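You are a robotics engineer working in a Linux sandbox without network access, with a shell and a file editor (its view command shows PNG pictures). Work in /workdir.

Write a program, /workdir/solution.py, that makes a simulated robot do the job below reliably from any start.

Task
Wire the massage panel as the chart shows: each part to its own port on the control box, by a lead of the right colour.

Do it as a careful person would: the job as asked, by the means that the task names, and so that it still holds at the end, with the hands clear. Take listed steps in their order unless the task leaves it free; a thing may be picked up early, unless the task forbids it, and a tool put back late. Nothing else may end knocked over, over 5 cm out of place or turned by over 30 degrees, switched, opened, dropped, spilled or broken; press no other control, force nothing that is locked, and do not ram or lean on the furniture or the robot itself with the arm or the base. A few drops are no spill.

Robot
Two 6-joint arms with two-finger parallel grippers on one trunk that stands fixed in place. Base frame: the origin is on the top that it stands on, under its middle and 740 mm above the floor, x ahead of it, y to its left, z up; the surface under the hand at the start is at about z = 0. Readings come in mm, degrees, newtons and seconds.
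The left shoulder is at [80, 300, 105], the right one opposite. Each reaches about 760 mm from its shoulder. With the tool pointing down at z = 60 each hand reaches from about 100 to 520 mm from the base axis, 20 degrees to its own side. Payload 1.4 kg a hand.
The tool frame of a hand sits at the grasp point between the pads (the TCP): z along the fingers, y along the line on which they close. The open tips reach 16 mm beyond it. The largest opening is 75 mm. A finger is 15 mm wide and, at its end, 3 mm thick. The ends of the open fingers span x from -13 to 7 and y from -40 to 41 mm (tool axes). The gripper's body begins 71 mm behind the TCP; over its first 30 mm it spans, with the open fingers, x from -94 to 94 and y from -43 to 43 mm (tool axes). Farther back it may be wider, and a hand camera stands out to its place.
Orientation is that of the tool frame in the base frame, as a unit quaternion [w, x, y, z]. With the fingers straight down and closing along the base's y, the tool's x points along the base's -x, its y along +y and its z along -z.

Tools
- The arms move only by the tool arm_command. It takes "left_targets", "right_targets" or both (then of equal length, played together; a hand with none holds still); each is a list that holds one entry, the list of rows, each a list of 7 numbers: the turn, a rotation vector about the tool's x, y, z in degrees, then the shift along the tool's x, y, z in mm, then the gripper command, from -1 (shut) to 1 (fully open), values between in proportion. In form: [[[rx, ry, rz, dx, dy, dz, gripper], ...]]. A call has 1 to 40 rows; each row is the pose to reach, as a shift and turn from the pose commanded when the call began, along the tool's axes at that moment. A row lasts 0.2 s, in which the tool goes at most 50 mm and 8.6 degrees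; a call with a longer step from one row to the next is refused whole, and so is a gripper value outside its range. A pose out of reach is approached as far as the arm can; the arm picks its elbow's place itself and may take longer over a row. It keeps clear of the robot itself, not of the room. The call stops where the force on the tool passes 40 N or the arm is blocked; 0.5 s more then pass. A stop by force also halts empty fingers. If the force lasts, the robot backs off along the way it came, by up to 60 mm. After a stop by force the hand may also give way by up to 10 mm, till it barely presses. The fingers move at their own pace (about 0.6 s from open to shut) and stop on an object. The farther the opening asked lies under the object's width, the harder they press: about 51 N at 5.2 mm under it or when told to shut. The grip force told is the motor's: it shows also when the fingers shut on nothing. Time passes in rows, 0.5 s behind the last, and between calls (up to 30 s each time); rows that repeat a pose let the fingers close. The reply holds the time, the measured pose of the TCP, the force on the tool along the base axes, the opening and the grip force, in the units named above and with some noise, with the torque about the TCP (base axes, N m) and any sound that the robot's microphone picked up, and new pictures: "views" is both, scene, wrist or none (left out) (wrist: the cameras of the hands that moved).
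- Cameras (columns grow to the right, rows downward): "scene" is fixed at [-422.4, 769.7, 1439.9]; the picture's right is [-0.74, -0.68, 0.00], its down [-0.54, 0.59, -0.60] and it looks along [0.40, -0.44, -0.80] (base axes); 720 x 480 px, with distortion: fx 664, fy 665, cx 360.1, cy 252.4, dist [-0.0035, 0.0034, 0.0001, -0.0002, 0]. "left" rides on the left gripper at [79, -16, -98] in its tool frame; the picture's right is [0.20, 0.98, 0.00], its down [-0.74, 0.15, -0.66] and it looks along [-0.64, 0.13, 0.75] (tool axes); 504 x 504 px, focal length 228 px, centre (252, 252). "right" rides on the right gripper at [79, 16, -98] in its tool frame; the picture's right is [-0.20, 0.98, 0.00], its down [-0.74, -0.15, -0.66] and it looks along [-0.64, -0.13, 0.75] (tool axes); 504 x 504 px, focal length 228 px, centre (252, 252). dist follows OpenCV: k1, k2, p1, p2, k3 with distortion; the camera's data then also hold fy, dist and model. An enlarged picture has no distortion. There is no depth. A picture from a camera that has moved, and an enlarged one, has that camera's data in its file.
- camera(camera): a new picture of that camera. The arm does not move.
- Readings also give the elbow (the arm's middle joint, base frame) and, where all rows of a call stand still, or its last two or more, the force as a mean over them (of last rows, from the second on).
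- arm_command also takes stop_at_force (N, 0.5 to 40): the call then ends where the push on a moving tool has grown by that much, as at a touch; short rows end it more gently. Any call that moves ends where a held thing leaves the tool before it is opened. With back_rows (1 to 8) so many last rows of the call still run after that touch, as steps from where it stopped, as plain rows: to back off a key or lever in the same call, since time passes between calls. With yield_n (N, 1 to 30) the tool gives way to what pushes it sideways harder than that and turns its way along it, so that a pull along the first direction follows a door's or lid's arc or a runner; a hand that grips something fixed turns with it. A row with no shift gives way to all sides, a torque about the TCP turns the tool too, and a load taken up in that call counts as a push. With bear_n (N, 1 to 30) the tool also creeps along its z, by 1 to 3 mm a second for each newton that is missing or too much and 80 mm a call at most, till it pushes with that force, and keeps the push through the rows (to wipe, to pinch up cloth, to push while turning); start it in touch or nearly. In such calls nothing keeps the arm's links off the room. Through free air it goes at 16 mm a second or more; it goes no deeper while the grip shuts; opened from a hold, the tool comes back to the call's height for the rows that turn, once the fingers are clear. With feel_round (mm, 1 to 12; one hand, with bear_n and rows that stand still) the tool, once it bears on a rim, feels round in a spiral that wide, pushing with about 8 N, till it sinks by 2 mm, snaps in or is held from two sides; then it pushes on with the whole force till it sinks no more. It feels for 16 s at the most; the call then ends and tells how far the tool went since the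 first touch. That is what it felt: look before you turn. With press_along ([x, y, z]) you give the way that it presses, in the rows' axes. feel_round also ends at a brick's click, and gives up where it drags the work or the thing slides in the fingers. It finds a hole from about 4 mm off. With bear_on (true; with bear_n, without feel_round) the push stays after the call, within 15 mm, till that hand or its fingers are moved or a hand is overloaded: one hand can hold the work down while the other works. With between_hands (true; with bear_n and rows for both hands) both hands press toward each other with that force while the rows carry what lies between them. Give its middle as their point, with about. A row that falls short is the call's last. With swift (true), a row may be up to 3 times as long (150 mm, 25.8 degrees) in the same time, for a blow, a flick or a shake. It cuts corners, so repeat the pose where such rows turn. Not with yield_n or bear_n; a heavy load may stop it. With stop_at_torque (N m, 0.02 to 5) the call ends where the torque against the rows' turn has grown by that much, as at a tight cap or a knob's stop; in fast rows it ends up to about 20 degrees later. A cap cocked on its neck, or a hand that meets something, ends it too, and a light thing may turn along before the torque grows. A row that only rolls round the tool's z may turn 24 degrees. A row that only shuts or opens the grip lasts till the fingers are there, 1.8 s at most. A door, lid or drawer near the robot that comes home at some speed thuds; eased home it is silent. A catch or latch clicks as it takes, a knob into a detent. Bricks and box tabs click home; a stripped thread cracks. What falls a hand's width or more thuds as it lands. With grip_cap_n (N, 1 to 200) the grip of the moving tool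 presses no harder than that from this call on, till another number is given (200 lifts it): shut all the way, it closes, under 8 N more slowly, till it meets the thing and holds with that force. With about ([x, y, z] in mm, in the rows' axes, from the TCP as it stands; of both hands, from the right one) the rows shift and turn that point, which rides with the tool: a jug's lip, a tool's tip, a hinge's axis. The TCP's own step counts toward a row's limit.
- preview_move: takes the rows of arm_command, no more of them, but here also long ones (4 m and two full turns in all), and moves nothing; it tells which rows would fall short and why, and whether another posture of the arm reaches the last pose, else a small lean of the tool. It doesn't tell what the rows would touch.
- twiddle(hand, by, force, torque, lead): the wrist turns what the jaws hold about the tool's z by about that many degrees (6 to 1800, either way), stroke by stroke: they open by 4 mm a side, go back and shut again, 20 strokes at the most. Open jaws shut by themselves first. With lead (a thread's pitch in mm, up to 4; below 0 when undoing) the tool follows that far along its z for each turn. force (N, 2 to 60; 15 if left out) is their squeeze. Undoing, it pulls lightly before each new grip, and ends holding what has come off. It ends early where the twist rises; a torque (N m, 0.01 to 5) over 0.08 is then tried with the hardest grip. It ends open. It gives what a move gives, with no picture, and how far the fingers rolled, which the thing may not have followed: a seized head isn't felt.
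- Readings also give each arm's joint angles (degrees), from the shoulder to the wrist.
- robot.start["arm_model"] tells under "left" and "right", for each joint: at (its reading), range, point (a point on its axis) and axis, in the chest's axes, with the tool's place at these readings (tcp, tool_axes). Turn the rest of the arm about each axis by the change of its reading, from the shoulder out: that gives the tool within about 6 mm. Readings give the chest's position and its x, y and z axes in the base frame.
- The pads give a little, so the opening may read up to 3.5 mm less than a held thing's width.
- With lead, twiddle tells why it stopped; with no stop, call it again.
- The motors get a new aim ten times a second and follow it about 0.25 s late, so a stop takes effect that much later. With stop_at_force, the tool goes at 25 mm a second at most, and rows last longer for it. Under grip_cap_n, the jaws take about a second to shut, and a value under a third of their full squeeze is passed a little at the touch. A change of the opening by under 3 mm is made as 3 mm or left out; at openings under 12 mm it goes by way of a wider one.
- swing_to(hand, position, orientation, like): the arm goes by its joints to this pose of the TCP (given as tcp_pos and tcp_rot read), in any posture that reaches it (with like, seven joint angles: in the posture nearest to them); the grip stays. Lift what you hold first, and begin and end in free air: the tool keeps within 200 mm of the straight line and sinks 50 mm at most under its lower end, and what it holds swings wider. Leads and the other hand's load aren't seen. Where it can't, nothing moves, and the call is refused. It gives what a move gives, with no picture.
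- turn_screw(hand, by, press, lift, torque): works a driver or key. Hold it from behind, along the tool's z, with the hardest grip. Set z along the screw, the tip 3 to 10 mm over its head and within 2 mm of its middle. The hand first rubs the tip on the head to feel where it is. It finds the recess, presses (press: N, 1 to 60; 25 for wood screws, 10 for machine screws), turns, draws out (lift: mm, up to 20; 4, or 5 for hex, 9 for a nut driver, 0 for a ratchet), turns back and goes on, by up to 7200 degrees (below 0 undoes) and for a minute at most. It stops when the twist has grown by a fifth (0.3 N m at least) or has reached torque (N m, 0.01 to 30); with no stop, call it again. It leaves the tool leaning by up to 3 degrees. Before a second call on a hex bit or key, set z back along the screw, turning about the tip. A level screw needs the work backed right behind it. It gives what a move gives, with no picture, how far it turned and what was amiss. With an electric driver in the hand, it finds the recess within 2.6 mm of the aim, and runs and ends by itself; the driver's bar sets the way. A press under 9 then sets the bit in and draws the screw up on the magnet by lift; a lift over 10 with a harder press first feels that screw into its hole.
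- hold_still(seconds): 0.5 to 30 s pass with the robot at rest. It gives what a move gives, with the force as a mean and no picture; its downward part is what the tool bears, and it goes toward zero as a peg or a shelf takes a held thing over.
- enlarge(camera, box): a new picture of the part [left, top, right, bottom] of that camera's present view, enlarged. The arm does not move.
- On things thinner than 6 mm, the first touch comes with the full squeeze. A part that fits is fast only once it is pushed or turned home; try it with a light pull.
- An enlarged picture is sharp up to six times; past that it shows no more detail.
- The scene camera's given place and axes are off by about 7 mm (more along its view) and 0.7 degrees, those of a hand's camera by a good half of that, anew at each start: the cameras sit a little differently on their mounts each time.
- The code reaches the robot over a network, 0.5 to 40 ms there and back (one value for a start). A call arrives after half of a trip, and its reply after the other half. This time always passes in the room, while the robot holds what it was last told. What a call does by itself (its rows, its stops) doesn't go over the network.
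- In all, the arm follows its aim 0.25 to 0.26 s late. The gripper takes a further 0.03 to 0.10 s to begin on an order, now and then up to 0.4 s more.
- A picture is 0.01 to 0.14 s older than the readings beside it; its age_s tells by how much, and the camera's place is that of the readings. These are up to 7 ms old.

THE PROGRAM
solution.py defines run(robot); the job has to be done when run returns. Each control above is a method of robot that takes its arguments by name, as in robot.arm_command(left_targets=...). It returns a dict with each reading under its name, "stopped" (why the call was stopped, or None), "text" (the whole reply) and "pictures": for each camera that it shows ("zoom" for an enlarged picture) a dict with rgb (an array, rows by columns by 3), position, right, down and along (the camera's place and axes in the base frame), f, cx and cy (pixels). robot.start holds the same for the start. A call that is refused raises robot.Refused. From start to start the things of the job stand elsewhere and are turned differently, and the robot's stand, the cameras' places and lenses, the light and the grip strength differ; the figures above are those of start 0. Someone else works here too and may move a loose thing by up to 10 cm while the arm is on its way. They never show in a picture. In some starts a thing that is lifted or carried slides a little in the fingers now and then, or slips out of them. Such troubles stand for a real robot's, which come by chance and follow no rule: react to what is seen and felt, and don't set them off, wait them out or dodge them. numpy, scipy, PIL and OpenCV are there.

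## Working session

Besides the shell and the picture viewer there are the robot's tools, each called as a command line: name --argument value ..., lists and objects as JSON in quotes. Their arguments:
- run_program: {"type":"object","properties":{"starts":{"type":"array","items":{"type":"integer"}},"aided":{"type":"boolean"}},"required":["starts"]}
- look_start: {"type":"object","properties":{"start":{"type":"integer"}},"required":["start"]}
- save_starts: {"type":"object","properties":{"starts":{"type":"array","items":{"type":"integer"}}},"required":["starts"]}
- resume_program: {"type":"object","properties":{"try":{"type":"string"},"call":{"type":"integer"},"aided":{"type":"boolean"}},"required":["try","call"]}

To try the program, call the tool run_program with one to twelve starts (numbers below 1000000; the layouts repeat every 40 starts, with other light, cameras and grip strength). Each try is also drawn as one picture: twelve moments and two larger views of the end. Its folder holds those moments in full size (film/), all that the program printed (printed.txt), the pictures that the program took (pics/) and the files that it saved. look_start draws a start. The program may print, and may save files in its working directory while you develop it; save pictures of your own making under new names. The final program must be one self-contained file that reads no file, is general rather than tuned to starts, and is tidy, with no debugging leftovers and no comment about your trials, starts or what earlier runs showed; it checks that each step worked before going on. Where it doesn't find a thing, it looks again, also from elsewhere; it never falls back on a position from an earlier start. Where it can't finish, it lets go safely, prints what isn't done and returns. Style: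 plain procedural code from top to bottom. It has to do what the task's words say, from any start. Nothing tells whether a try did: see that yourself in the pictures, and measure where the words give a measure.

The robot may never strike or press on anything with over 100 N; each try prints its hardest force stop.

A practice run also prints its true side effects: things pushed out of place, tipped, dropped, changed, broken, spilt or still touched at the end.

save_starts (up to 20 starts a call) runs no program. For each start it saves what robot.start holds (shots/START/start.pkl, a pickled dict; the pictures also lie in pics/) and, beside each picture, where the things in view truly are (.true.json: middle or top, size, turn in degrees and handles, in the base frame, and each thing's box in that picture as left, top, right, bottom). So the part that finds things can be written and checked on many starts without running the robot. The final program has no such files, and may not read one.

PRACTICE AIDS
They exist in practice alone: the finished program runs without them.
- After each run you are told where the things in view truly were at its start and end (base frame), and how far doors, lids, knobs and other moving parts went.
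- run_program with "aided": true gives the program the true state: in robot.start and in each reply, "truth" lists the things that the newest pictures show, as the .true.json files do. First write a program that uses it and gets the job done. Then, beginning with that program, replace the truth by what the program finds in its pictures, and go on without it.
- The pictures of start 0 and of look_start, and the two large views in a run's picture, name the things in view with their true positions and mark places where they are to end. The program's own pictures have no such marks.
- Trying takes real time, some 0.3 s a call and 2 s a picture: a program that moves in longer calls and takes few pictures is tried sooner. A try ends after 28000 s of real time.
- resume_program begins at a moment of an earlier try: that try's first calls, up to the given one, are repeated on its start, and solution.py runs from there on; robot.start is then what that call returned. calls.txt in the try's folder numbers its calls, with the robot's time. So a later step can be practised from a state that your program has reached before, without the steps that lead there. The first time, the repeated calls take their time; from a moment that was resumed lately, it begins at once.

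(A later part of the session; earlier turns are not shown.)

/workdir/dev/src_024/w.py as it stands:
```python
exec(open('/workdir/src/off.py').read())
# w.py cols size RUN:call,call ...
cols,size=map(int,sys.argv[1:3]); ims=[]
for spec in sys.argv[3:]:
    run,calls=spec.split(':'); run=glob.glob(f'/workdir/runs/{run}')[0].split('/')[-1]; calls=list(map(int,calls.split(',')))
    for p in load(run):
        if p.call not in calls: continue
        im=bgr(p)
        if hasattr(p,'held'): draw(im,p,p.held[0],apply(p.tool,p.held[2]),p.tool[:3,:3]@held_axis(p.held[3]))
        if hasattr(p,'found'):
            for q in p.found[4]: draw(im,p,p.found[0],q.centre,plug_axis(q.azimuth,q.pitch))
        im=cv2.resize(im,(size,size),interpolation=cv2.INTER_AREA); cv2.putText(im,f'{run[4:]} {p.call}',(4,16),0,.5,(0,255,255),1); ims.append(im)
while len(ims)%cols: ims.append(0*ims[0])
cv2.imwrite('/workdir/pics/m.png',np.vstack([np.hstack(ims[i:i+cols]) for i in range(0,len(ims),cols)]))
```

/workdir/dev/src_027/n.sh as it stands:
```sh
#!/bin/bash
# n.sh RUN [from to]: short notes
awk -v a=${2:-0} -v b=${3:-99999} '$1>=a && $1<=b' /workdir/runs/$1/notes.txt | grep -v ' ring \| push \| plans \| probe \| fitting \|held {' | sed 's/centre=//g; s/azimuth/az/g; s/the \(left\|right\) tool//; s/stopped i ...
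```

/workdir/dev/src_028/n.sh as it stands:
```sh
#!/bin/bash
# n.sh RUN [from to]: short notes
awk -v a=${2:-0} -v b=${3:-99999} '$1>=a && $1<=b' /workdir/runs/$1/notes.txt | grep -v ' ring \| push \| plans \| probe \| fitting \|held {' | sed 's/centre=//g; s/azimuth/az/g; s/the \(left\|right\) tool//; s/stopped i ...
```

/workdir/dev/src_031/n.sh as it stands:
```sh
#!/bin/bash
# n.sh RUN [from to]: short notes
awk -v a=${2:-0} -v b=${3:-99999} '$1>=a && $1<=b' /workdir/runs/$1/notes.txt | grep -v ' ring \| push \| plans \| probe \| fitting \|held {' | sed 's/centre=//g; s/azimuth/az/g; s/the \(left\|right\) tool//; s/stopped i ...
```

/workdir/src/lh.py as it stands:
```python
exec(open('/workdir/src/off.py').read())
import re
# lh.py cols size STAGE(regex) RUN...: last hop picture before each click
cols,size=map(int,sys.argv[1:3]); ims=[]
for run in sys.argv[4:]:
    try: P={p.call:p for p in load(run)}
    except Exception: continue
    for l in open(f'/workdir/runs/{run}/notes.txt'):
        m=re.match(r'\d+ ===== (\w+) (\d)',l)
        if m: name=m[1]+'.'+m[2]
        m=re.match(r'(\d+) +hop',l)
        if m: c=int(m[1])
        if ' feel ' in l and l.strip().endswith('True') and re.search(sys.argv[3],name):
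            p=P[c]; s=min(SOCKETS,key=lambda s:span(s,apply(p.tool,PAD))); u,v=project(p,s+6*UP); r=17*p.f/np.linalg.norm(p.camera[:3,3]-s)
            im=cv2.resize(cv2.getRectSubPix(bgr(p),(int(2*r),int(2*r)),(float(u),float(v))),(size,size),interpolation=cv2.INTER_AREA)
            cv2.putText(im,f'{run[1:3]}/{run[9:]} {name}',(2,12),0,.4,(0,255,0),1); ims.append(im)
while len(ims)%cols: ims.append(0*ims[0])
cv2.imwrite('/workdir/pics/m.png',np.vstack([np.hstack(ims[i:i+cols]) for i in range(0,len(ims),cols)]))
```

View /workdir/pics/m.png

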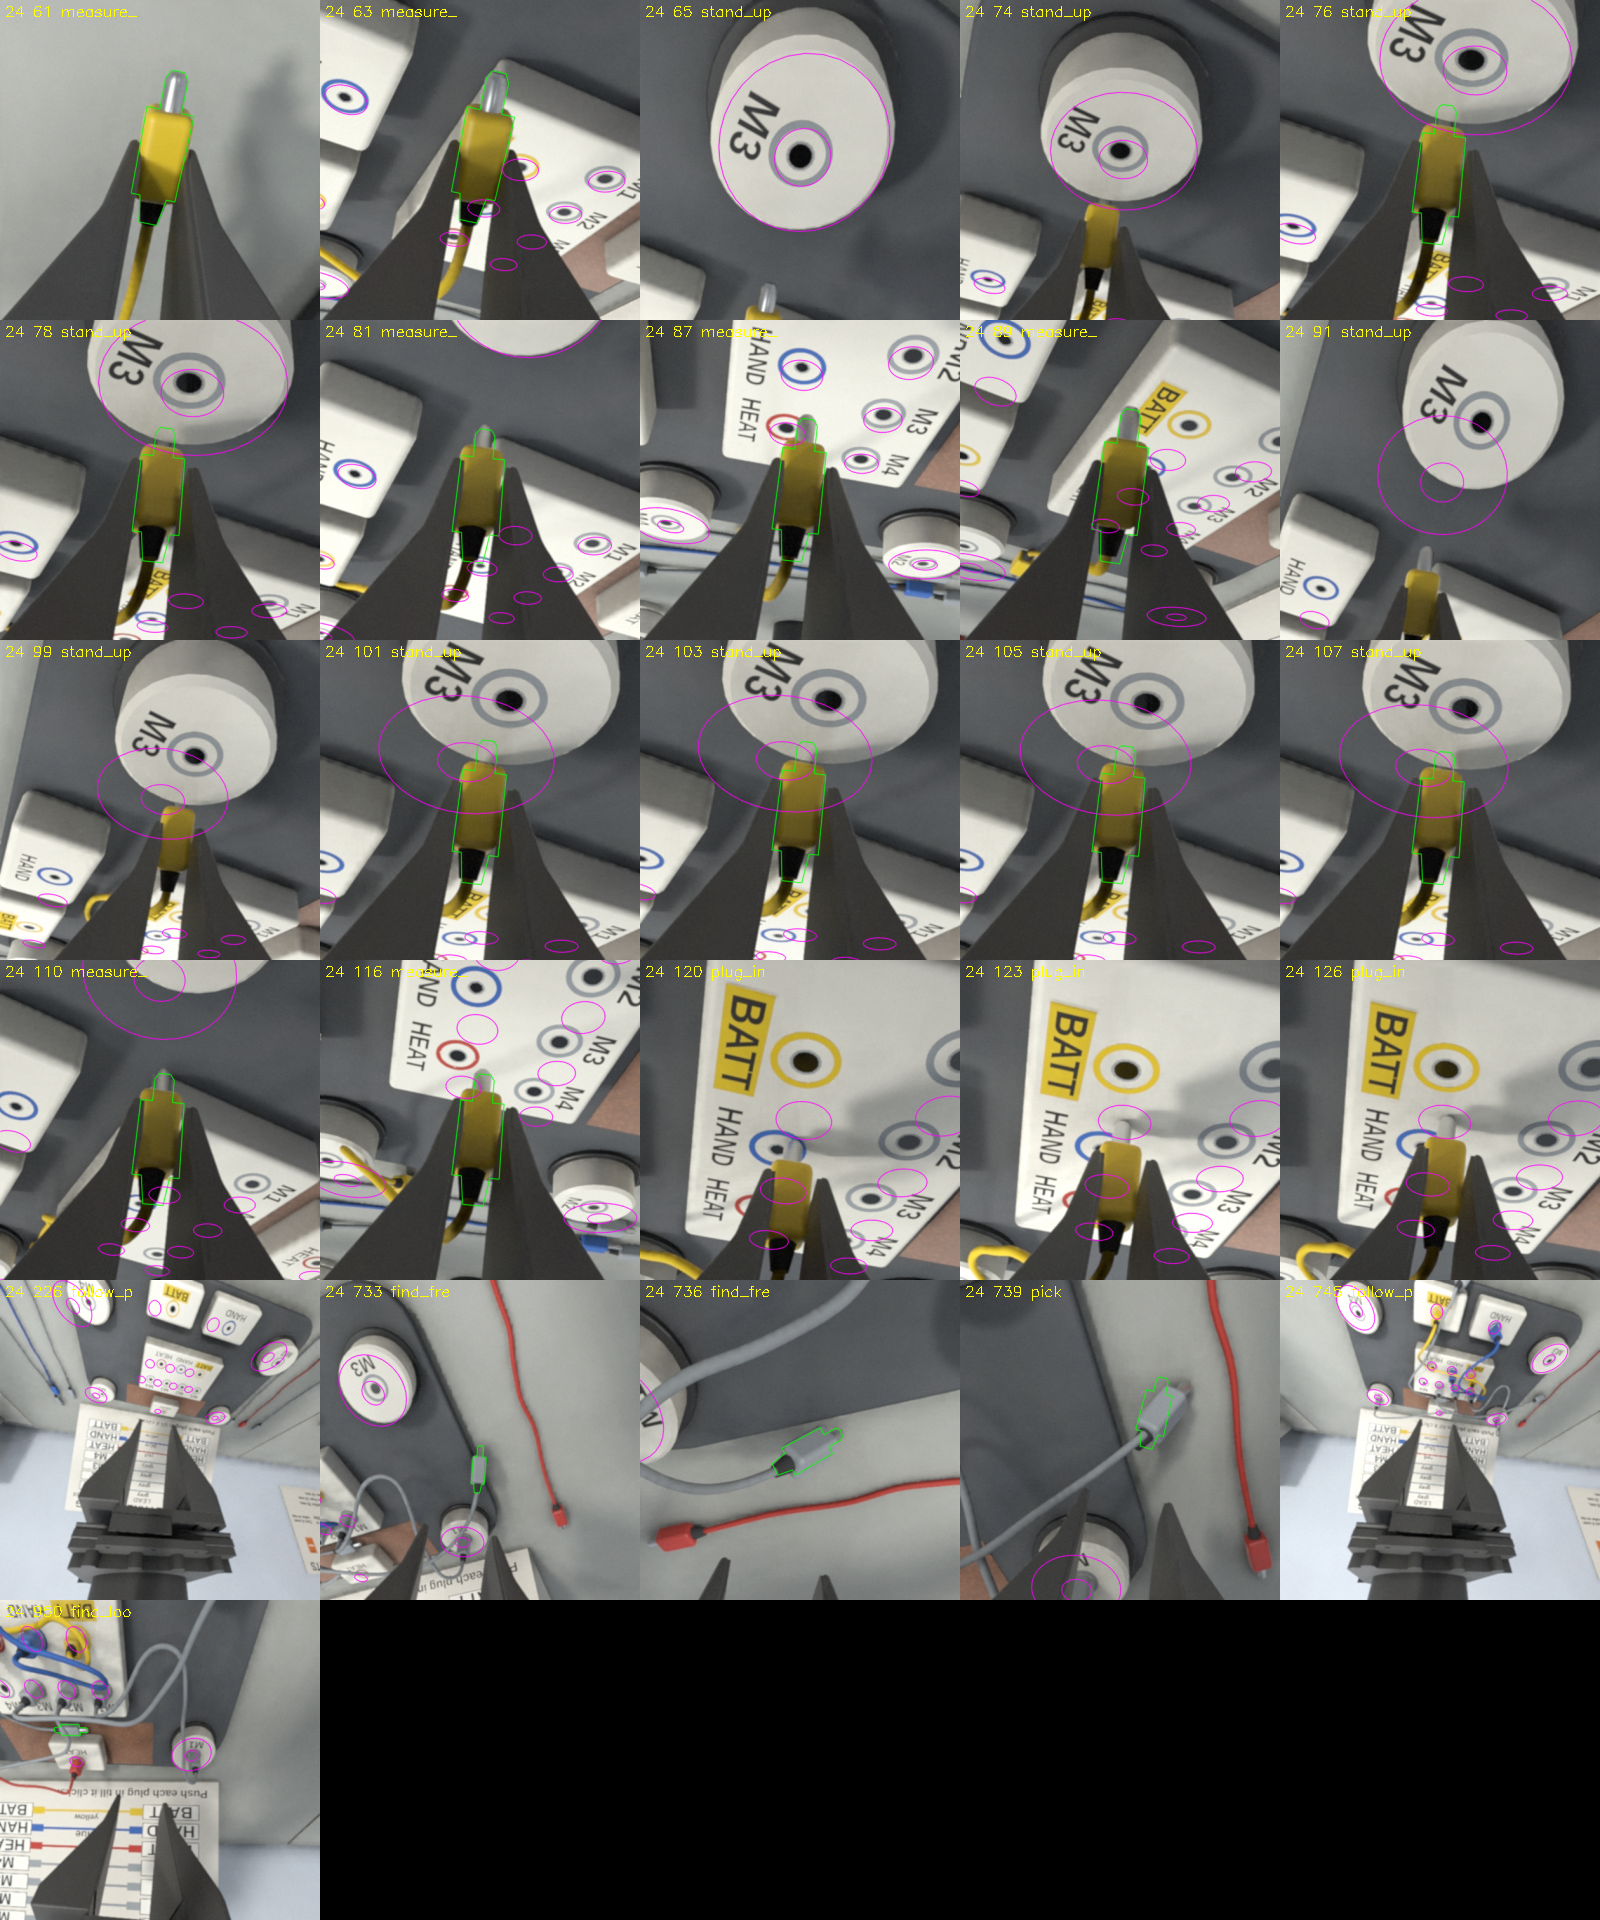

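```bash
cd /workdir/src; ./n.sh 037_start24 461 745 | grep -v ' rim \| gap \| hop \|feel\|eased' | cut -c1-200; python3 w.py 4 400 037_start24:461-470,505-516,566-578,677-682
```

```text
461 panel (-0.0 -0.7) -0.24 0.60
461 ===== M1 0 t 659.8
463  look left (-177.4 265.7 6.0) [{(-179.4 289.7 5.8) az=181.8 pitch=-2.8 roll=0 fit=0.64}]
465 pick {(-180.5 289.4 4.7) az=179.4 pitch=0.40 roll=0 fit=0.79} {cost=0.00 point=(-173.5 289.3 4.7) az=179.4 tilt=-15 gap=28.0 back=7}
474 wall [(-57.0 145.0 36.0) 180]
506 [heard: snap]
510 ===== M1 1 t 728.6
514  look left (-10.0 263.0 15.0) [{(-28.6 281.0 11.5) az=81.2 pitch=27.2 roll=0 fit=0.74}]
516  side {(-28.6 281.0 11.5) az=81.2 pitch=27.2 roll=0 fit=0.74} {(-26.7 280.1 5.9) az=92.9 pitch=2.1 roll=0 fit=0.74}
516 free {(-26.7 280.1 5.9) az=92.9 pitch=2.1 roll=0 fit=0.74} left {wall=[(74.0 122.8 36.0) 75] az=74.6 tilt=17 cost=20.3}
519 pick {(-24.9 278.4 4.5) az=94.4 pitch=0.07 roll=0 fit=0.85} {cost=0.00 point=(-24.4 271.4 4.5) az=94.4 tilt=-15 gap=28.0 back=7}
558 [heard: snap]
566 panel (0.2 0.3) -0.12 0.58
566 ===== M2 0 t 806.9
570  look right (-150.9 -313.7 6.0) [{(-153.8 -244.7 6.2) az=183.4 pitch=-5.0 roll=0 fit=0.70} {(-110.1 -326.8 5.9) az=190.0 pitch=-1.04 roll=0 fit=0.70}]
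572 pick {(-153.1 -243.8 4.5) az=182.9 pitch=-1.6 roll=0 fit=0.80} {cost=0.00 point=(-146.1 -243.5 4.3) az=182.9 tilt=-15 gap=28.0 back=7}
580 wall [(-57.0 -145.0 36.0) 180]
618 [heard: snap]
622 ===== M2 1 t 884.7
625  look right (-10.0 -199.0 15.0) [{(14.4 -148.9 15.9) az=240.3 pitch=-2.3 roll=0 fit=0.91}]
625 free {(14.4 -148.9 15.9) az=240.3 pitch=-2.3 roll=0 fit=0.91} right {wall=[(74.0 -122.8 36.0) 285] az=-96.8 tilt=21 cost=39.3}
627 pick {(16.2 -148.2 15.3) az=241.3 pitch=-0.20 roll=0 fit=0.98} {cost=10.0 point=(19.5 -142.1 15.3) az=241.3 tilt=-5 gap=28.0 back=7}
669 [heard: snap]
677 panel (0.3 0.8) -0.05 0.57
677 ===== M3 0 t 956.9
679  look left (-177.4 265.7 6.0) []
683  look right (-150.9 -313.7 6.0) [{(-110.0 -326.4 5.9) az=189.0 pitch=-0.87 roll=0 fit=0.69}]
685 pick {(-109.1 -326.3 4.2) az=191.4 pitch=0.01 roll=0 fit=0.77} {cost=0.00 point=(-102.3 -324.9 4.2) az=191.4 tilt=-15 gap=28.0 back=7}
695 wall [(-57.0 -145.0 36.0) 180]
725 [heard: snap]
729 ===== M3 1 t 1035.6
733  look left (-10.0 199.0 15.0) [{(16.1 187.3 16.1) az=153.3 pitch=44.3 roll=0 fit=0.76}]
736  side {(16.1 187.3 16.1) az=153.3 pitch=44.3 roll=0 fit=0.76} {(13.4 190.9 19.2) az=153.6 pitch=48.5 roll=0 fit=0.51}
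736 free {(16.1 187.3 16.1) az=153.3 pitch=44.3 roll=0 fit=0.76} left {wall=[(-68.5 125.1 36.0) 120] az=119.5 tilt=17 cost=11.9}
739 pick {(7.4 204.9 17.9) az=138.8 pitch=57.2 roll=0 fit=0.12} {cost=0.18 point=(10.3 202.4 23.8) az=138.8 tilt=-5 gap=28.0 back=7}
739 TROUBLE the plug can't be taken where it was seen
745 panel (0.3 0.6) -0.06 0.57
745 ===== M3 1 t 1069.3
```

View /workdir/pics/m.png

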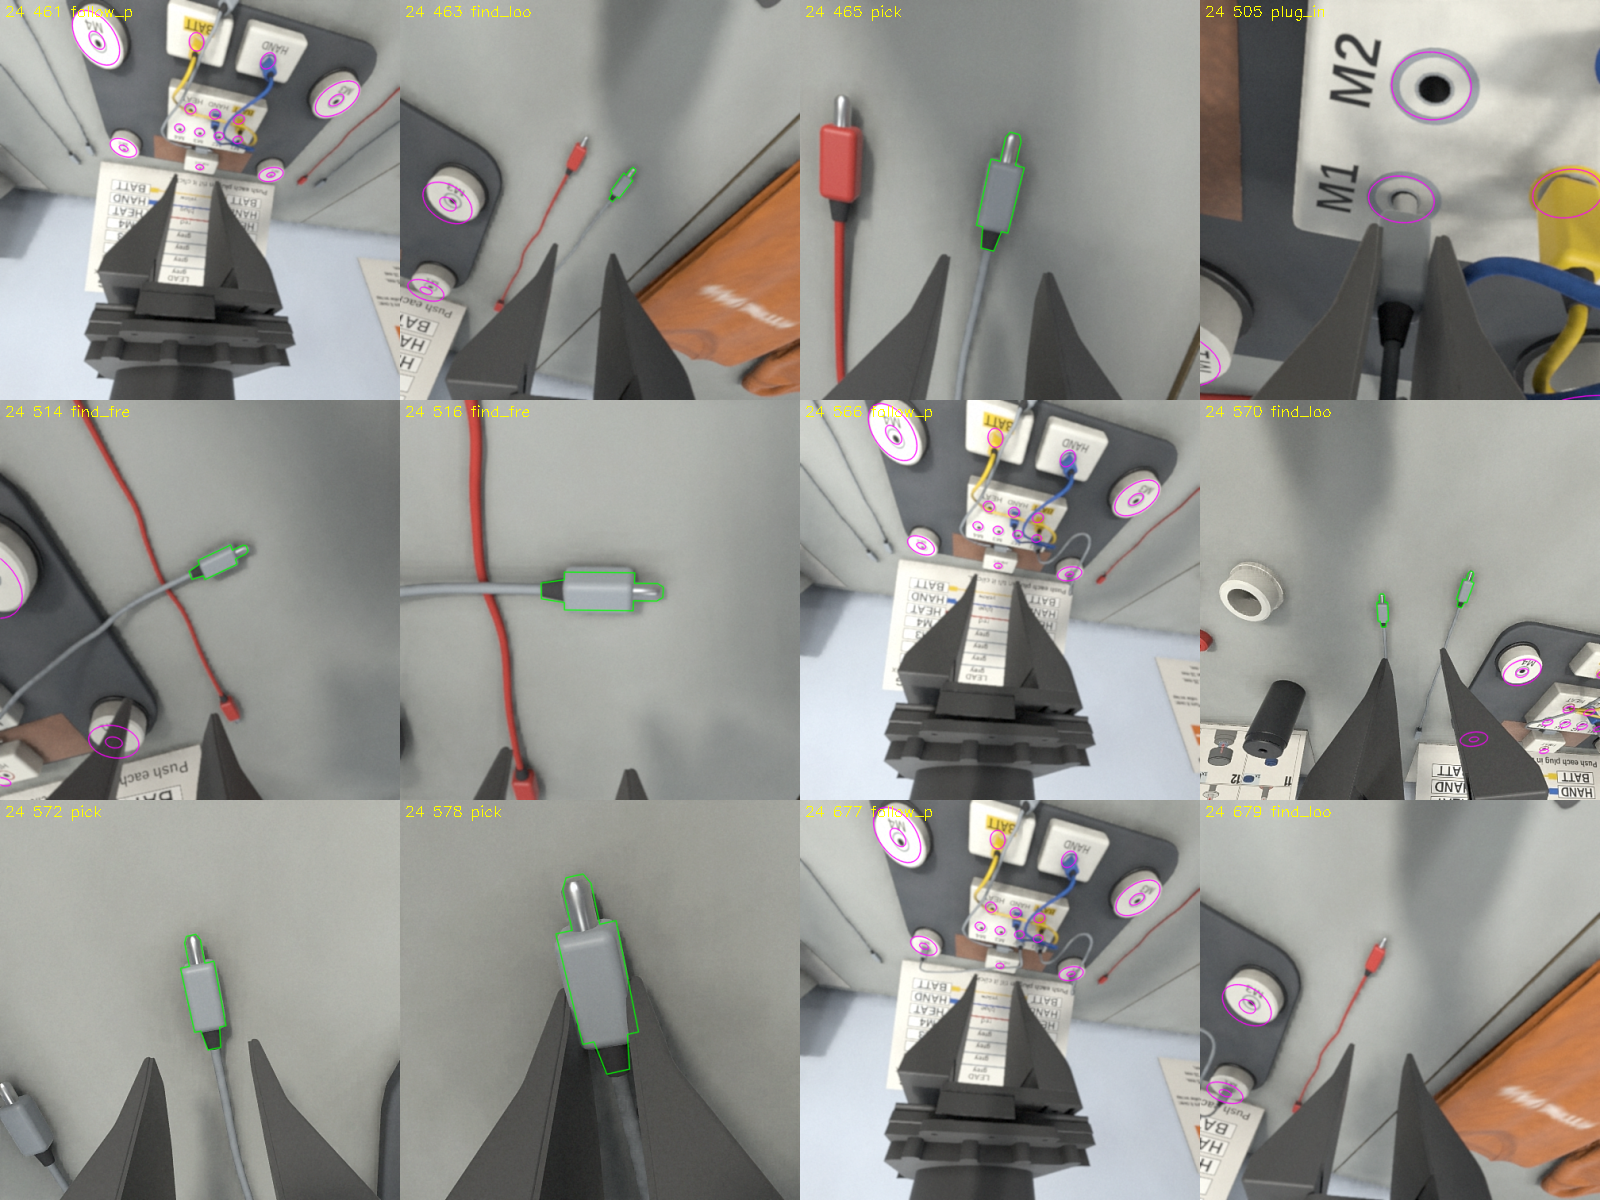

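```bash
cd /workdir/src; ./n.sh 037_start24 354 461 | grep -v ' rim \| hop \|feel\|eased' | cut -c1-200; python3 w.py 5 320 037_start24:354,406-461
```

```text
354 panel (0.8 1.1) 0.07 0.58
354 ===== HAND 0 t 505.2
358  look right (-150.9 -313.7 6.0) [{(-151.3 -283.0 4.8) az=184.0 pitch=-1.00 roll=0 fit=0.88}]
360 pick {(-152.3 -282.0 5.5) az=183.7 pitch=-0.03 roll=0 fit=1.03} {cost=0.00 point=(-145.4 -281.5 5.5) az=183.7 tilt=-15 gap=28.0 back=7}
367   gap 10.9 53.6
370 wall [(-57.0 -145.0 36.0) 180]
402 [heard: snap]
406 ===== HAND 1 t 582.7
410  look left (-10.0 215.0 15.0) [{(19.9 209.2 5.8) az=54.3 pitch=0.28 roll=0 fit=0.86}]
410 free {(19.9 209.2 5.8) az=54.3 pitch=0.28 roll=0 fit=0.86} left {wall=[(-80.0 122.0 36.0) 90] az=152.2 tilt=17 cost=50.4}
412 pick {(20.0 208.3 5.8) az=49.6 pitch=2.3 roll=0 fit=1.01} {cost=25.0 point=(15.5 203.0 6.1) az=59.6 tilt=-10 gap=28.0 back=7}
419   gap 11.2 54.0
454 [heard: snap]
461 panel (-0.0 -0.7) -0.24 0.60
461 ===== M1 0 t 659.8
```

View /workdir/pics/m.png

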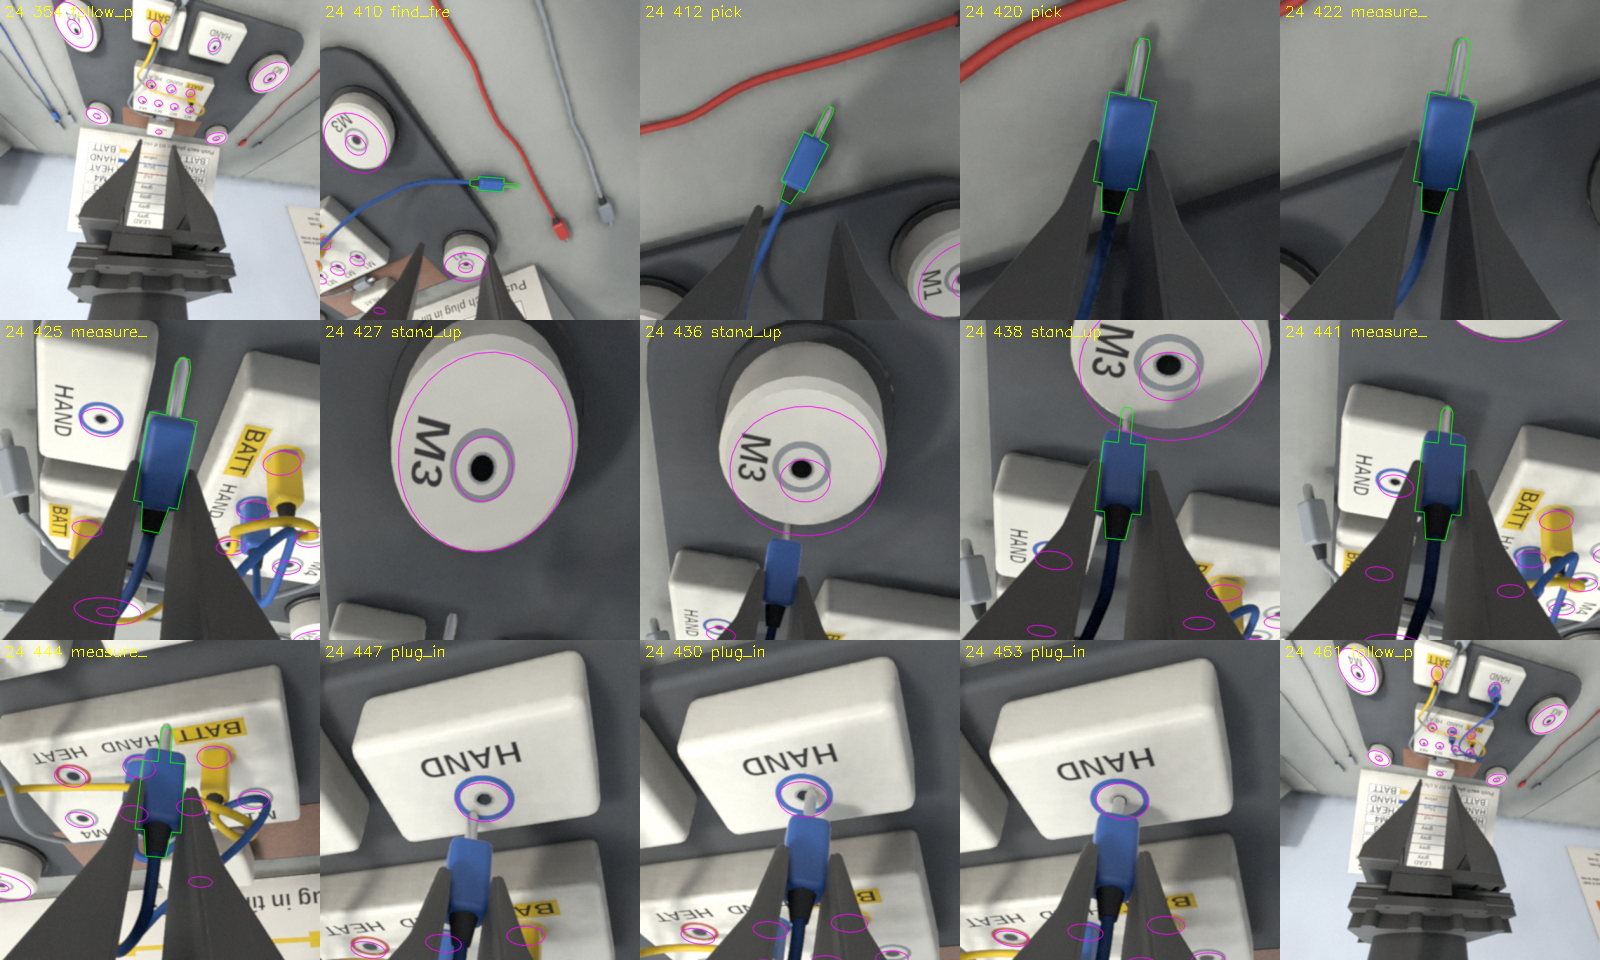

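```bash
cd /workdir/src; ./n.sh 037_start24 212 354 | grep -v ' rim \| hop \|feel\|eased' | cut -c1-200; python3 w.py 5 320 037_start24:226-262,283-308
```

```text
213 TROUBLE the plug did not go in
226 panel (-5.7 16.3) -2.6 0.62
228 panel (0.9 1.2) 0.12 0.62
228 ===== BATT 0 t 327.4
230  look left (-233.8 114.6 6.0) [{(-226.3 91.8 8.2) az=157.2 pitch=16.4 roll=0 fit=0.86}]
232 pick {(-231.1 94.2 14.5) az=156.1 pitch=37.1 roll=0 fit=0.75} {cost=0.00 point=(-226.0 91.9 18.7) az=156.1 tilt=-15 gap=28.0 back=7}
238   gap 0.00 41.6
238 TROUBLE the fingers missed the plug
244 panel (-0.0 -0.1) -0.14 0.63
244 ===== BATT 0 t 352.4
246  look left (-228.5 95.1 6.0) [{(-222.9 95.7 6.2) az=174.0 pitch=-3.7 roll=0 fit=0.84}]
248 pick {(-226.4 97.7 9.7) az=171.6 pitch=-8.2 roll=45 fit=0.89} {cost=5.0 point=(-219.5 96.7 8.7) az=171.6 tilt=-10 gap=28.0 back=7}
254   gap 15.8 54.1
257   rolled gap 22 11.2 53.8
260 wall [(-57.8 139.0 36.0) 165]
291 [heard: snap]
295 ===== BATT 1 t 424.3
298  look left (-177.0 188.0 15.0) [{(-162.1 182.4 19.0) az=168.6 pitch=59.3 roll=0 fit=0.93}]
300  side {(-162.1 182.4 19.0) az=168.6 pitch=59.3 roll=0 fit=0.93} {(-154.0 184.4 5.5) az=181.7 pitch=3.5 roll=0 fit=0.89}
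300 free {(-154.0 184.4 5.5) az=181.7 pitch=3.5 roll=0 fit=0.89} left {wall=[(-63.7 -128.7 36.0) 225] az=-195.0 tilt=17 cost=48.9}
303 pick {(-154.0 183.7 5.9) az=181.5 pitch=1.19 roll=0 fit=1.01} {cost=20.0 point=(-147.0 183.9 6.1) az=181.5 tilt=5 gap=28.0 back=7}
309   gap 11.2 54.2
347 [heard: snap]
354 panel (0.8 1.1) 0.07 0.58
354 ===== HAND 0 t 505.2
```

View /workdir/pics/m.png

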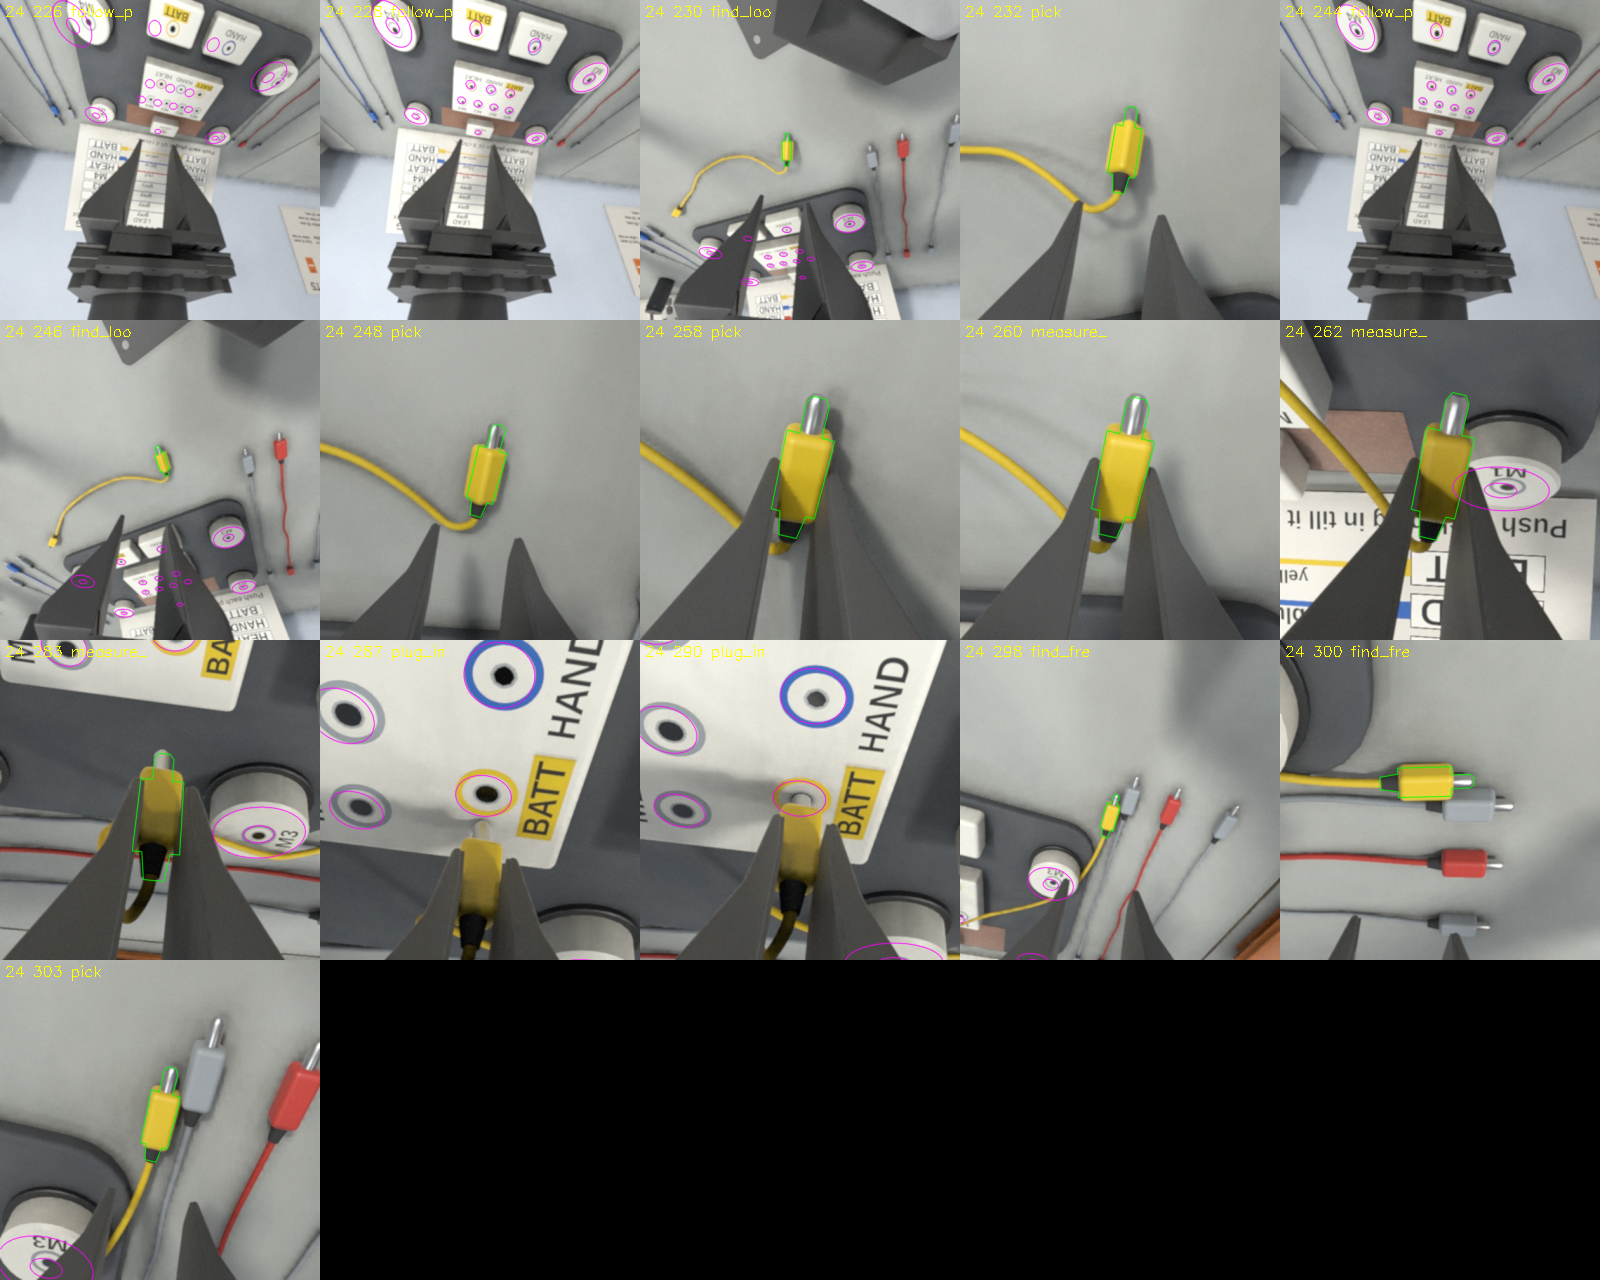

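```bash
cd /workdir/src; cat > q4.py <<'E'
import re,glob,collections
for d in sorted(glob.glob('/workdir/runs/03[1-7]*')):
    name=None; ev=''
    def flush():
        if name and (ev.count('W')>1 or 'T' in ev): print(d[-11:],name,ev)
    for l in open(d+'/notes.txt'):
        m=re.search(r'===== (\w+) (\d)',l)
        if m: flush(); name=m[1]+'.'+m[2]; ev=''
        if 'fitting False' in l: ev+='W'
        elif 'fitting {' in l: ev+='f'
        elif ' hop 0' in l: ev+='i'
        elif 'TROUBLE' in l: ev+='T'
        elif 'snap' in l: ev+='!'
    flush()
E
python3 q4.py | awk '{print $2,$3}' | sort | uniq -c | sort -k2,2 -k1,1nr | awk '{printf "%s×%s:%s  ",$1,$2,$3}'; echo; grep -h -A8 "===== \(BATT\|HAND\) 1" ../runs/03[5-7]_start{19,59,99,139,23,63,103,143}/notes.txt 2>/dev/null | grep " free " | cut -c1-70
```

```text
12×BATT.0:T  1×BATT.0:WfWfi!  1×BATT.0:WfWfififififiT  11×BATT.1:T  1×BATT.1:WT  1×BATT.1:WWfi!  1×BATT.1:fWWWWT  1×BATT.1:fWfiT  2×HAND.0:T  1×HAND.0:fiffT  1×HAND.0:fifffifffifiT  1×HAND.1:T  1×HAND.1:WWT  3×HEAT.0:WWfi!  7×HEAT.1:WT  1×HEAT.1:T  1×HEAT.1:WfT  3×M1.1:T  1×M2.1:WT  1×M3.0:WWfi!  1×M3.1:T  7×M4.0:T  1×M4.0:WWWWWWWWT  
88 free {centre=(-202.4 184.5 6.6) azimuth=135.3 pitch=2.8 roll=0 fit=
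191 free {centre=(-192.5 161.3 5.7) azimuth=136.9 pitch=0.53 roll=0 fi
85 free {centre=(-196.8 184.8 5.8) azimuth=125.0 pitch=0.06 roll=0 fit
188 free {centre=(-157.6 112.5 9.7) azimuth=188.1 pitch=5.9 roll=45 fi
87 free {centre=(-199.8 187.6 6.4) azimuth=133.9 pitch=2.6 roll=0 fit=
193 free {centre=(-152.3 125.0 7.7) azimuth=176.9 pitch=12.1 roll=0 fi
84 free {centre=(-189.6 189.3 5.8) azimuth=125.0 pitch=-0.11 roll=0 fi
189 free {centre=(-178.0 153.5 6.3) azimuth=137.5 pitch=1.47 roll=0 fi
94 free {centre=(-203.6 181.7 6.0) azimuth=137.9 pitch=-0.12 roll=0 fi
195 free {centre=(-191.9 163.8 6.3) azimuth=138.7 pitch=-0.08 roll=0 f
97 free {centre=(-189.6 192.2 6.5) azimuth=127.7 pitch=0.89 roll=0 fit
198 free {centre=(-193.7 155.4 6.1) azimuth=149.5 pitch=1.38 roll=0 fi
96 free {centre=(-195.3 190.5 5.8) azimuth=130.9 pitch=0.35 roll=0 fit
198 free {centre=(-154.6 132.8 6.7) azimuth=173.5 pitch=8.3 roll=0 fit
96 free {centre=(-189.5 194.1 6.6) azimuth=128.3 pitch=2.5 roll=0 fit=
200 free {centre=(-195.7 152.0 7.3) azimuth=159.4 pitch=-0.88 roll=0 f
```

```bash
cd /workdir/src; for s in 15 27; do a=$(grep "===== HEAT 1" ../runs/037_start$s/notes.txt | head -1 | cut -d' ' -f1); b=$(grep "TROUBLE the plug did not" ../runs/037_start$s/notes.txt | head -1 | cut -d' ' -f1); echo == $s; awk -v a=$a -v b=$b '$1>=a && $1<=b' ../runs/037_start$s/notes.txt | grep -v ' push \| look \| side \| rim ' | cut -c1-170; done
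```

```text
== 15
650 ===== HEAT 1 t 932.0
657 free {centre=(-11.2 -220.9 7.3) azimuth=250.8 pitch=16.0 roll=0 fit=0.91} right {wall=[(-68.5 -125.1 36.0) 240] azimuth=-123.3 tilt=37 cost=171.4}
660 pick {centre=(-9.3 -220.5 6.0) azimuth=246.1 pitch=4.4 roll=0 fit=1.02} {cost=20.0 point=(-6.5 -214.1 6.5) azimuth=246.1 tilt=5 gap=28.0 back=7}
664   probe (-0.8 -1.3 -3.2) [0.40 0.80 0.60]
666   gap 11.1 57.6
667   held {angle=85.0 ahead=2.2 fit=2.4} tilt 80.1 [80]
669   held {angle=84.0 ahead=2.2 fit=2.6} tilt 79.0 [80]
669  fitting False
672   held {angle=85.0 ahead=2.0 fit=2.8} tilt 48.4 [49]
685   held {angle=20.0 ahead=-0.20 fit=2.3} tilt 16.6 [12]
688   held {angle=21.0 ahead=0.20 fit=2.6} tilt 13.3 [10]
688  fitting None
688 TROUBLE the plug did not go in
== 27
614 ===== HEAT 1 t 910.0
619 free {centre=(-12.6 -230.3 5.8) azimuth=247.6 pitch=-2.9 roll=0 fit=1.05} right {wall=[(-68.5 -125.1 36.0) 240] azimuth=-113.3 tilt=29 cost=154.8}
621 pick {centre=(-11.3 -228.2 4.5) azimuth=249.1 pitch=-1.11 roll=0 fit=1.01} {cost=10.0 point=(-8.8 -221.7 4.3) azimuth=249.1 tilt=-5 gap=28.0 back=7}
624   probe (0.8 -0.3 -1.7) [0.90 -0.10 -0.30]
626   gap 10.8 58.6
627   held {angle=79.0 ahead=4.6 fit=2.3} tilt 83.7 [80]
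629   held {angle=79.0 ahead=4.6 fit=2.3} tilt 83.9 [80]
629  fitting False
632   held {angle=76.0 ahead=4.8 fit=2.6} tilt 46.9 [47]
644   held {angle=16.0 ahead=3.0 fit=2.2} tilt 12.4 [10]
647   held {angle=15.0 ahead=2.8 fit=2.5} tilt 10.8 [8]
647  fitting None
647 TROUBLE the plug did not go in
```

```bash
cd /workdir/src; awk '$1>=672 && $1<=688' ../runs/037_start15/notes.txt | cut -c1-110; awk '$1>=632 && $1<=647' ../runs/037_start27/notes.txt | cut -c1-110; for d in ../runs/03[67]*; do awk -v d=${d:8} '/=====/{on=($3=="HEAT" && $4==1)} on&&/ free /{match($0,/\} (left|right) \{.*/); printf "%s %s", d, substr($0,RSTART+2,80)} on&&/fitting [N{]/{printf " | %s", $0; print ""; on=0}' $d/notes.txt; done | sed 's/wall=//; s/azimuth/az/g; s/cost=[0-9.]*//g' | cut -c1-150
```

```text
672   held {angle=85.0 ahead=2.0 fit=2.8} tilt 48.4 [49]
674    rim (-3.8 -3.0 0.0) 0.96
679   push 40 0.00 -9.3 4.0 [1.20 2.4 -0.60] 7.4
680   push 40 0.00 -7.0 3.9 [2.7 3.0 0.70] 5.9
681   push 27 0.00 -0.51 -0.31 [3.3 4.4 0.40] 5.9
682   push 15 0.00 4.1 -1.9 [0.70 2.6 0.40] 6.1
683    rim (-6.2 -6.5 0.0) 0.90
684   push 6 0.00 1.02 0.13 [2.4 2.3 0.30] 5.9
685   held {angle=20.0 ahead=-0.20 fit=2.3} tilt 16.6 [12]
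688   held {angle=21.0 ahead=0.20 fit=2.6} tilt 13.3 [10]
688  fitting None
688 TROUBLE the plug did not go in
632   held {angle=76.0 ahead=4.8 fit=2.6} tilt 46.9 [47]
634    rim (-2.8 -0.8 0.0) 0.97
638   push 40 0.00 -8.4 3.6 [0.90 1.8 1.30] 7.2
639   push 40 0.00 -7.4 3.7 [1.9 3.8 1.20] 7.7
640   push 27 0.00 -0.21 -0.31 [1.00 1.8 0.00] 5.9
641   push 15 0.00 0.61 -0.56 [1.5 2.8 -0.20] 6.3
642    rim (-3.8 -3.2 0.0) 0.96
643   push 6 0.00 1.9 0.22 [1.30 2.5 1.5] 5.1
644   held {angle=16.0 ahead=3.0 fit=2.2} tilt 12.4 [10]
647   held {angle=15.0 ahead=2.8 fit=2.5} tilt 10.8 [8]
647  fitting None
647 TROUBLE the plug did not go in
036_start1 right {[(-68.5 -125.1 36.0) 240] az=-103.3 tilt=37 } | 678  fitting None
036_start1 right {[(-68.5 -125.1 36.0) 240] az=-103.3 tilt=37 } | 729  fitting { az=-123.3 tilt=32.0}
036_start103 left {[(-68.5 -125.1 36.0) 240] az=86.7 tilt=17 } | 677  fitting { az=86.7 tilt=17.0}
036_start13 right {[(-68.5 -125.1 36.0) 240] az=-93.3 tilt=33 } | 664  fitting { az=-103.3 tilt=31.0}
036_start14 right {[(-68.5 -125.1 36.0) 240] az=-103.3 tilt=33 } | 656  fitting { az=-113.3 tilt=32.0}
036_start16 right {[(-68.5 -125.1 36.0) 240] az=-103.3 tilt=33 } | 661  fitting { az=-113.3 tilt=30.0}
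036_start17 right {[(-68.5 -125.1 36.0) 240] az=-103.3 tilt=33 } | 643  fitting { az=-123.3 tilt=28.0}
036_start18 right {[(-68.5 -125.1 36.0) 240] az=-103.3 tilt=33 } | 652  fitting { az=-123.3 tilt=28.0}
036_start2 right {[(-68.5 -125.1 36.0) 240] az=-123.3 tilt=41 } | 683  fitting None
036_start2 right {[(-68.5 -125.1 36.0) 240] az=-123.3 tilt=41 } | 730  fitting { az=-123.3 tilt=40.0}
036_start40 right {[(-68.5 -125.1 36.0) 240] az=-103.3 tilt=29 } | 688  fitting { az=-103.3 tilt=32.0}
036_start44 right {[(-68.5 -125.1 36.0) 240] az=-103.3 tilt=33 } | 657  fitting { az=-113.3 tilt=31.0}
036_start99 left {[(-68.5 -125.1 36.0) 240] az=86.7 tilt=17 } | 683  fitting { az=96.7 tilt=23.0}
037_start15 right {[(-68.5 -125.1 36.0) 240] az=-123.3 tilt=37 } | 688  fitting None
037_start15 right {[(-68.5 -125.1 36.0) 240] az=-123.3 tilt=37 } | 736  fitting { az=-123.3 tilt=33.0}
037_start19 left {[(-68.5 -125.1 36.0) 240] az=86.7 tilt=17 } | 641  fitting { az=86.7 tilt=19.0}
037_start20 right {[(-68.5 -125.1 36.0) 240] az=-103.3 tilt=33 } | 646  fitting { az=-113.3 tilt=26.0}
037_start24 left {[(-63.7 -128.7 36.0) 225] az=106.7 tilt=25 } | 891  fitting { az=106.7 tilt=32.0}
037_start25 right {[(-68.5 -125.1 36.0) 240] az=-123.3 tilt=37 } | 662  fitting { az=-143.3 tilt=31.0}
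037_start25 right {[(-68.5 -125.1 36.0) 240] az=-123.3 tilt=37 } | 715  fitting { az=-123.3 tilt=38.0}
037_start26 right {[(-68.5 -125.1 36.0) 240] az=-113.3 tilt=33 } | 694  fitting { az=-123.3 tilt=30.0}
037_start27 right {[(-68.5 -125.1 36.0) 240] az=-113.3 tilt=29 } | 647  fitting None
037_start27 right {[(-68.5 -125.1 36.0) 240] az=-113.3 tilt=29 } | 693  fitting { az=-113.3 tilt=30.0}
037_start3 right {[(-68.5 -125.1 36.0) 240] az=-113.3 tilt=33 } | 639  fitting { az=-123.3 tilt=26.0}
037_start5 right {[(-68.5 -125.1 36.0) 240] az=-103.3 tilt=33 } | 651  fitting None
037_start5 right {[(-68.5 -125.1 36.0) 240] az=-103.3 tilt=33 } | 696  fitting { az=-103.3 tilt=32.0}
037_start55 right {[(-68.5 -125.1 36.0) 240] az=-123.3 tilt=37 } | 694  fitting None
037_start55 right {[(-68.5 -125.1 36.0) 240] az=-123.3 tilt=37 } | 743  fitting { az=-123.3 tilt=38.0}
037_start6 right {[(-68.5 -125.1 36.0) 240] az=-123.3 tilt=41 } | 673  fitting { az=-123.3 tilt=35.0}
037_start63 left {[(-68.5 -125.1 36.0) 240] az=86.7 tilt=17 } | 671  fitting { az=96.7 tilt=22.0}
```

```bash
cd /workdir/src; python3 w.py 5 320 037_start15:672-688 037_start27:632-647
```

```text
(no output)
```

View /workdir/pics/m.png

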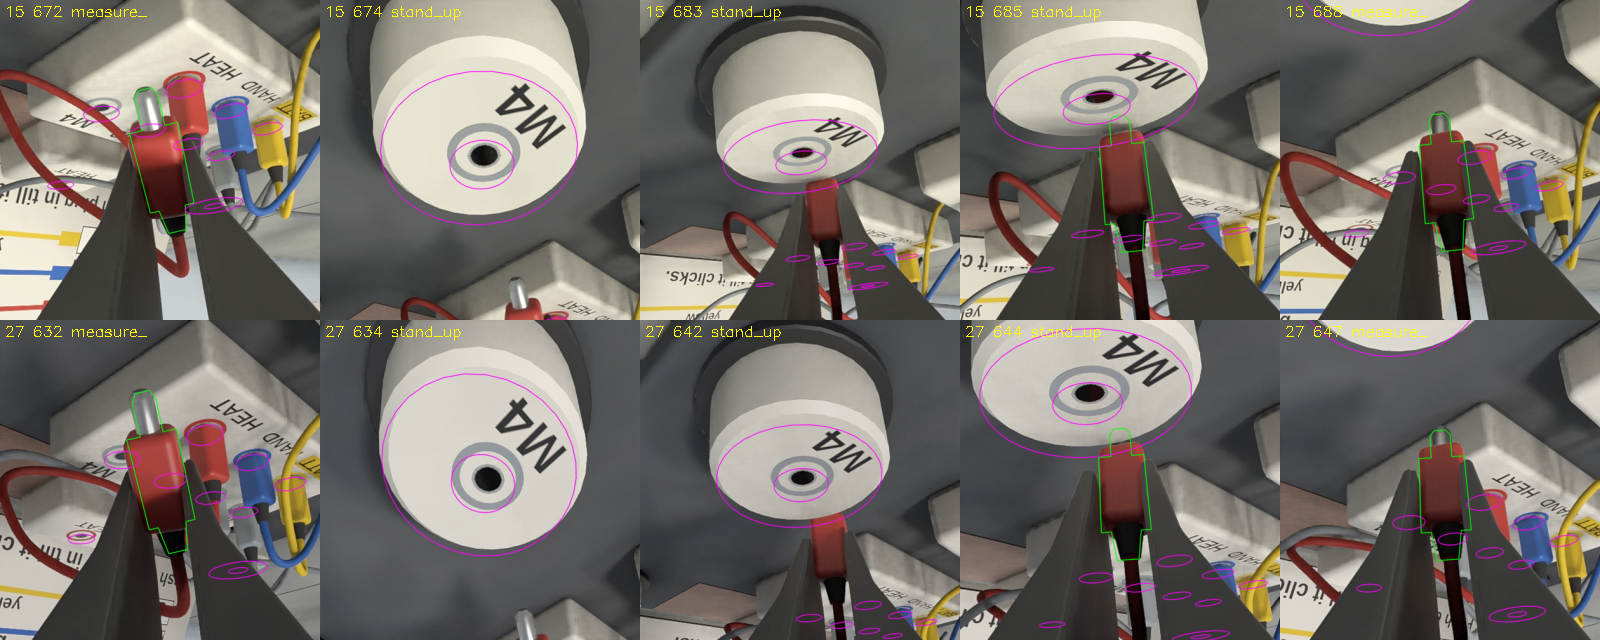

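```bash
cd /workdir/src; grep -h " rim " ../runs/03[1-7]*/notes.txt | sed 's/[()]//g' | awk '{d=sqrt($3*$3+$4*$4); h[int(d/2)*2]++} END{for(k in h) print k, h[k]}' | sort -n | tr '\n' ';'; python3 lh.py 6 260 'M4.0' 036_start{1,2,13,14,16,40,44} 037_start{15,55,3,5,6,20,25,26,27,19,63}
```

```text
0 608;2 522;4 182;6 46;8 4;12 1;14 1;16 1;22 2;30 1;
```

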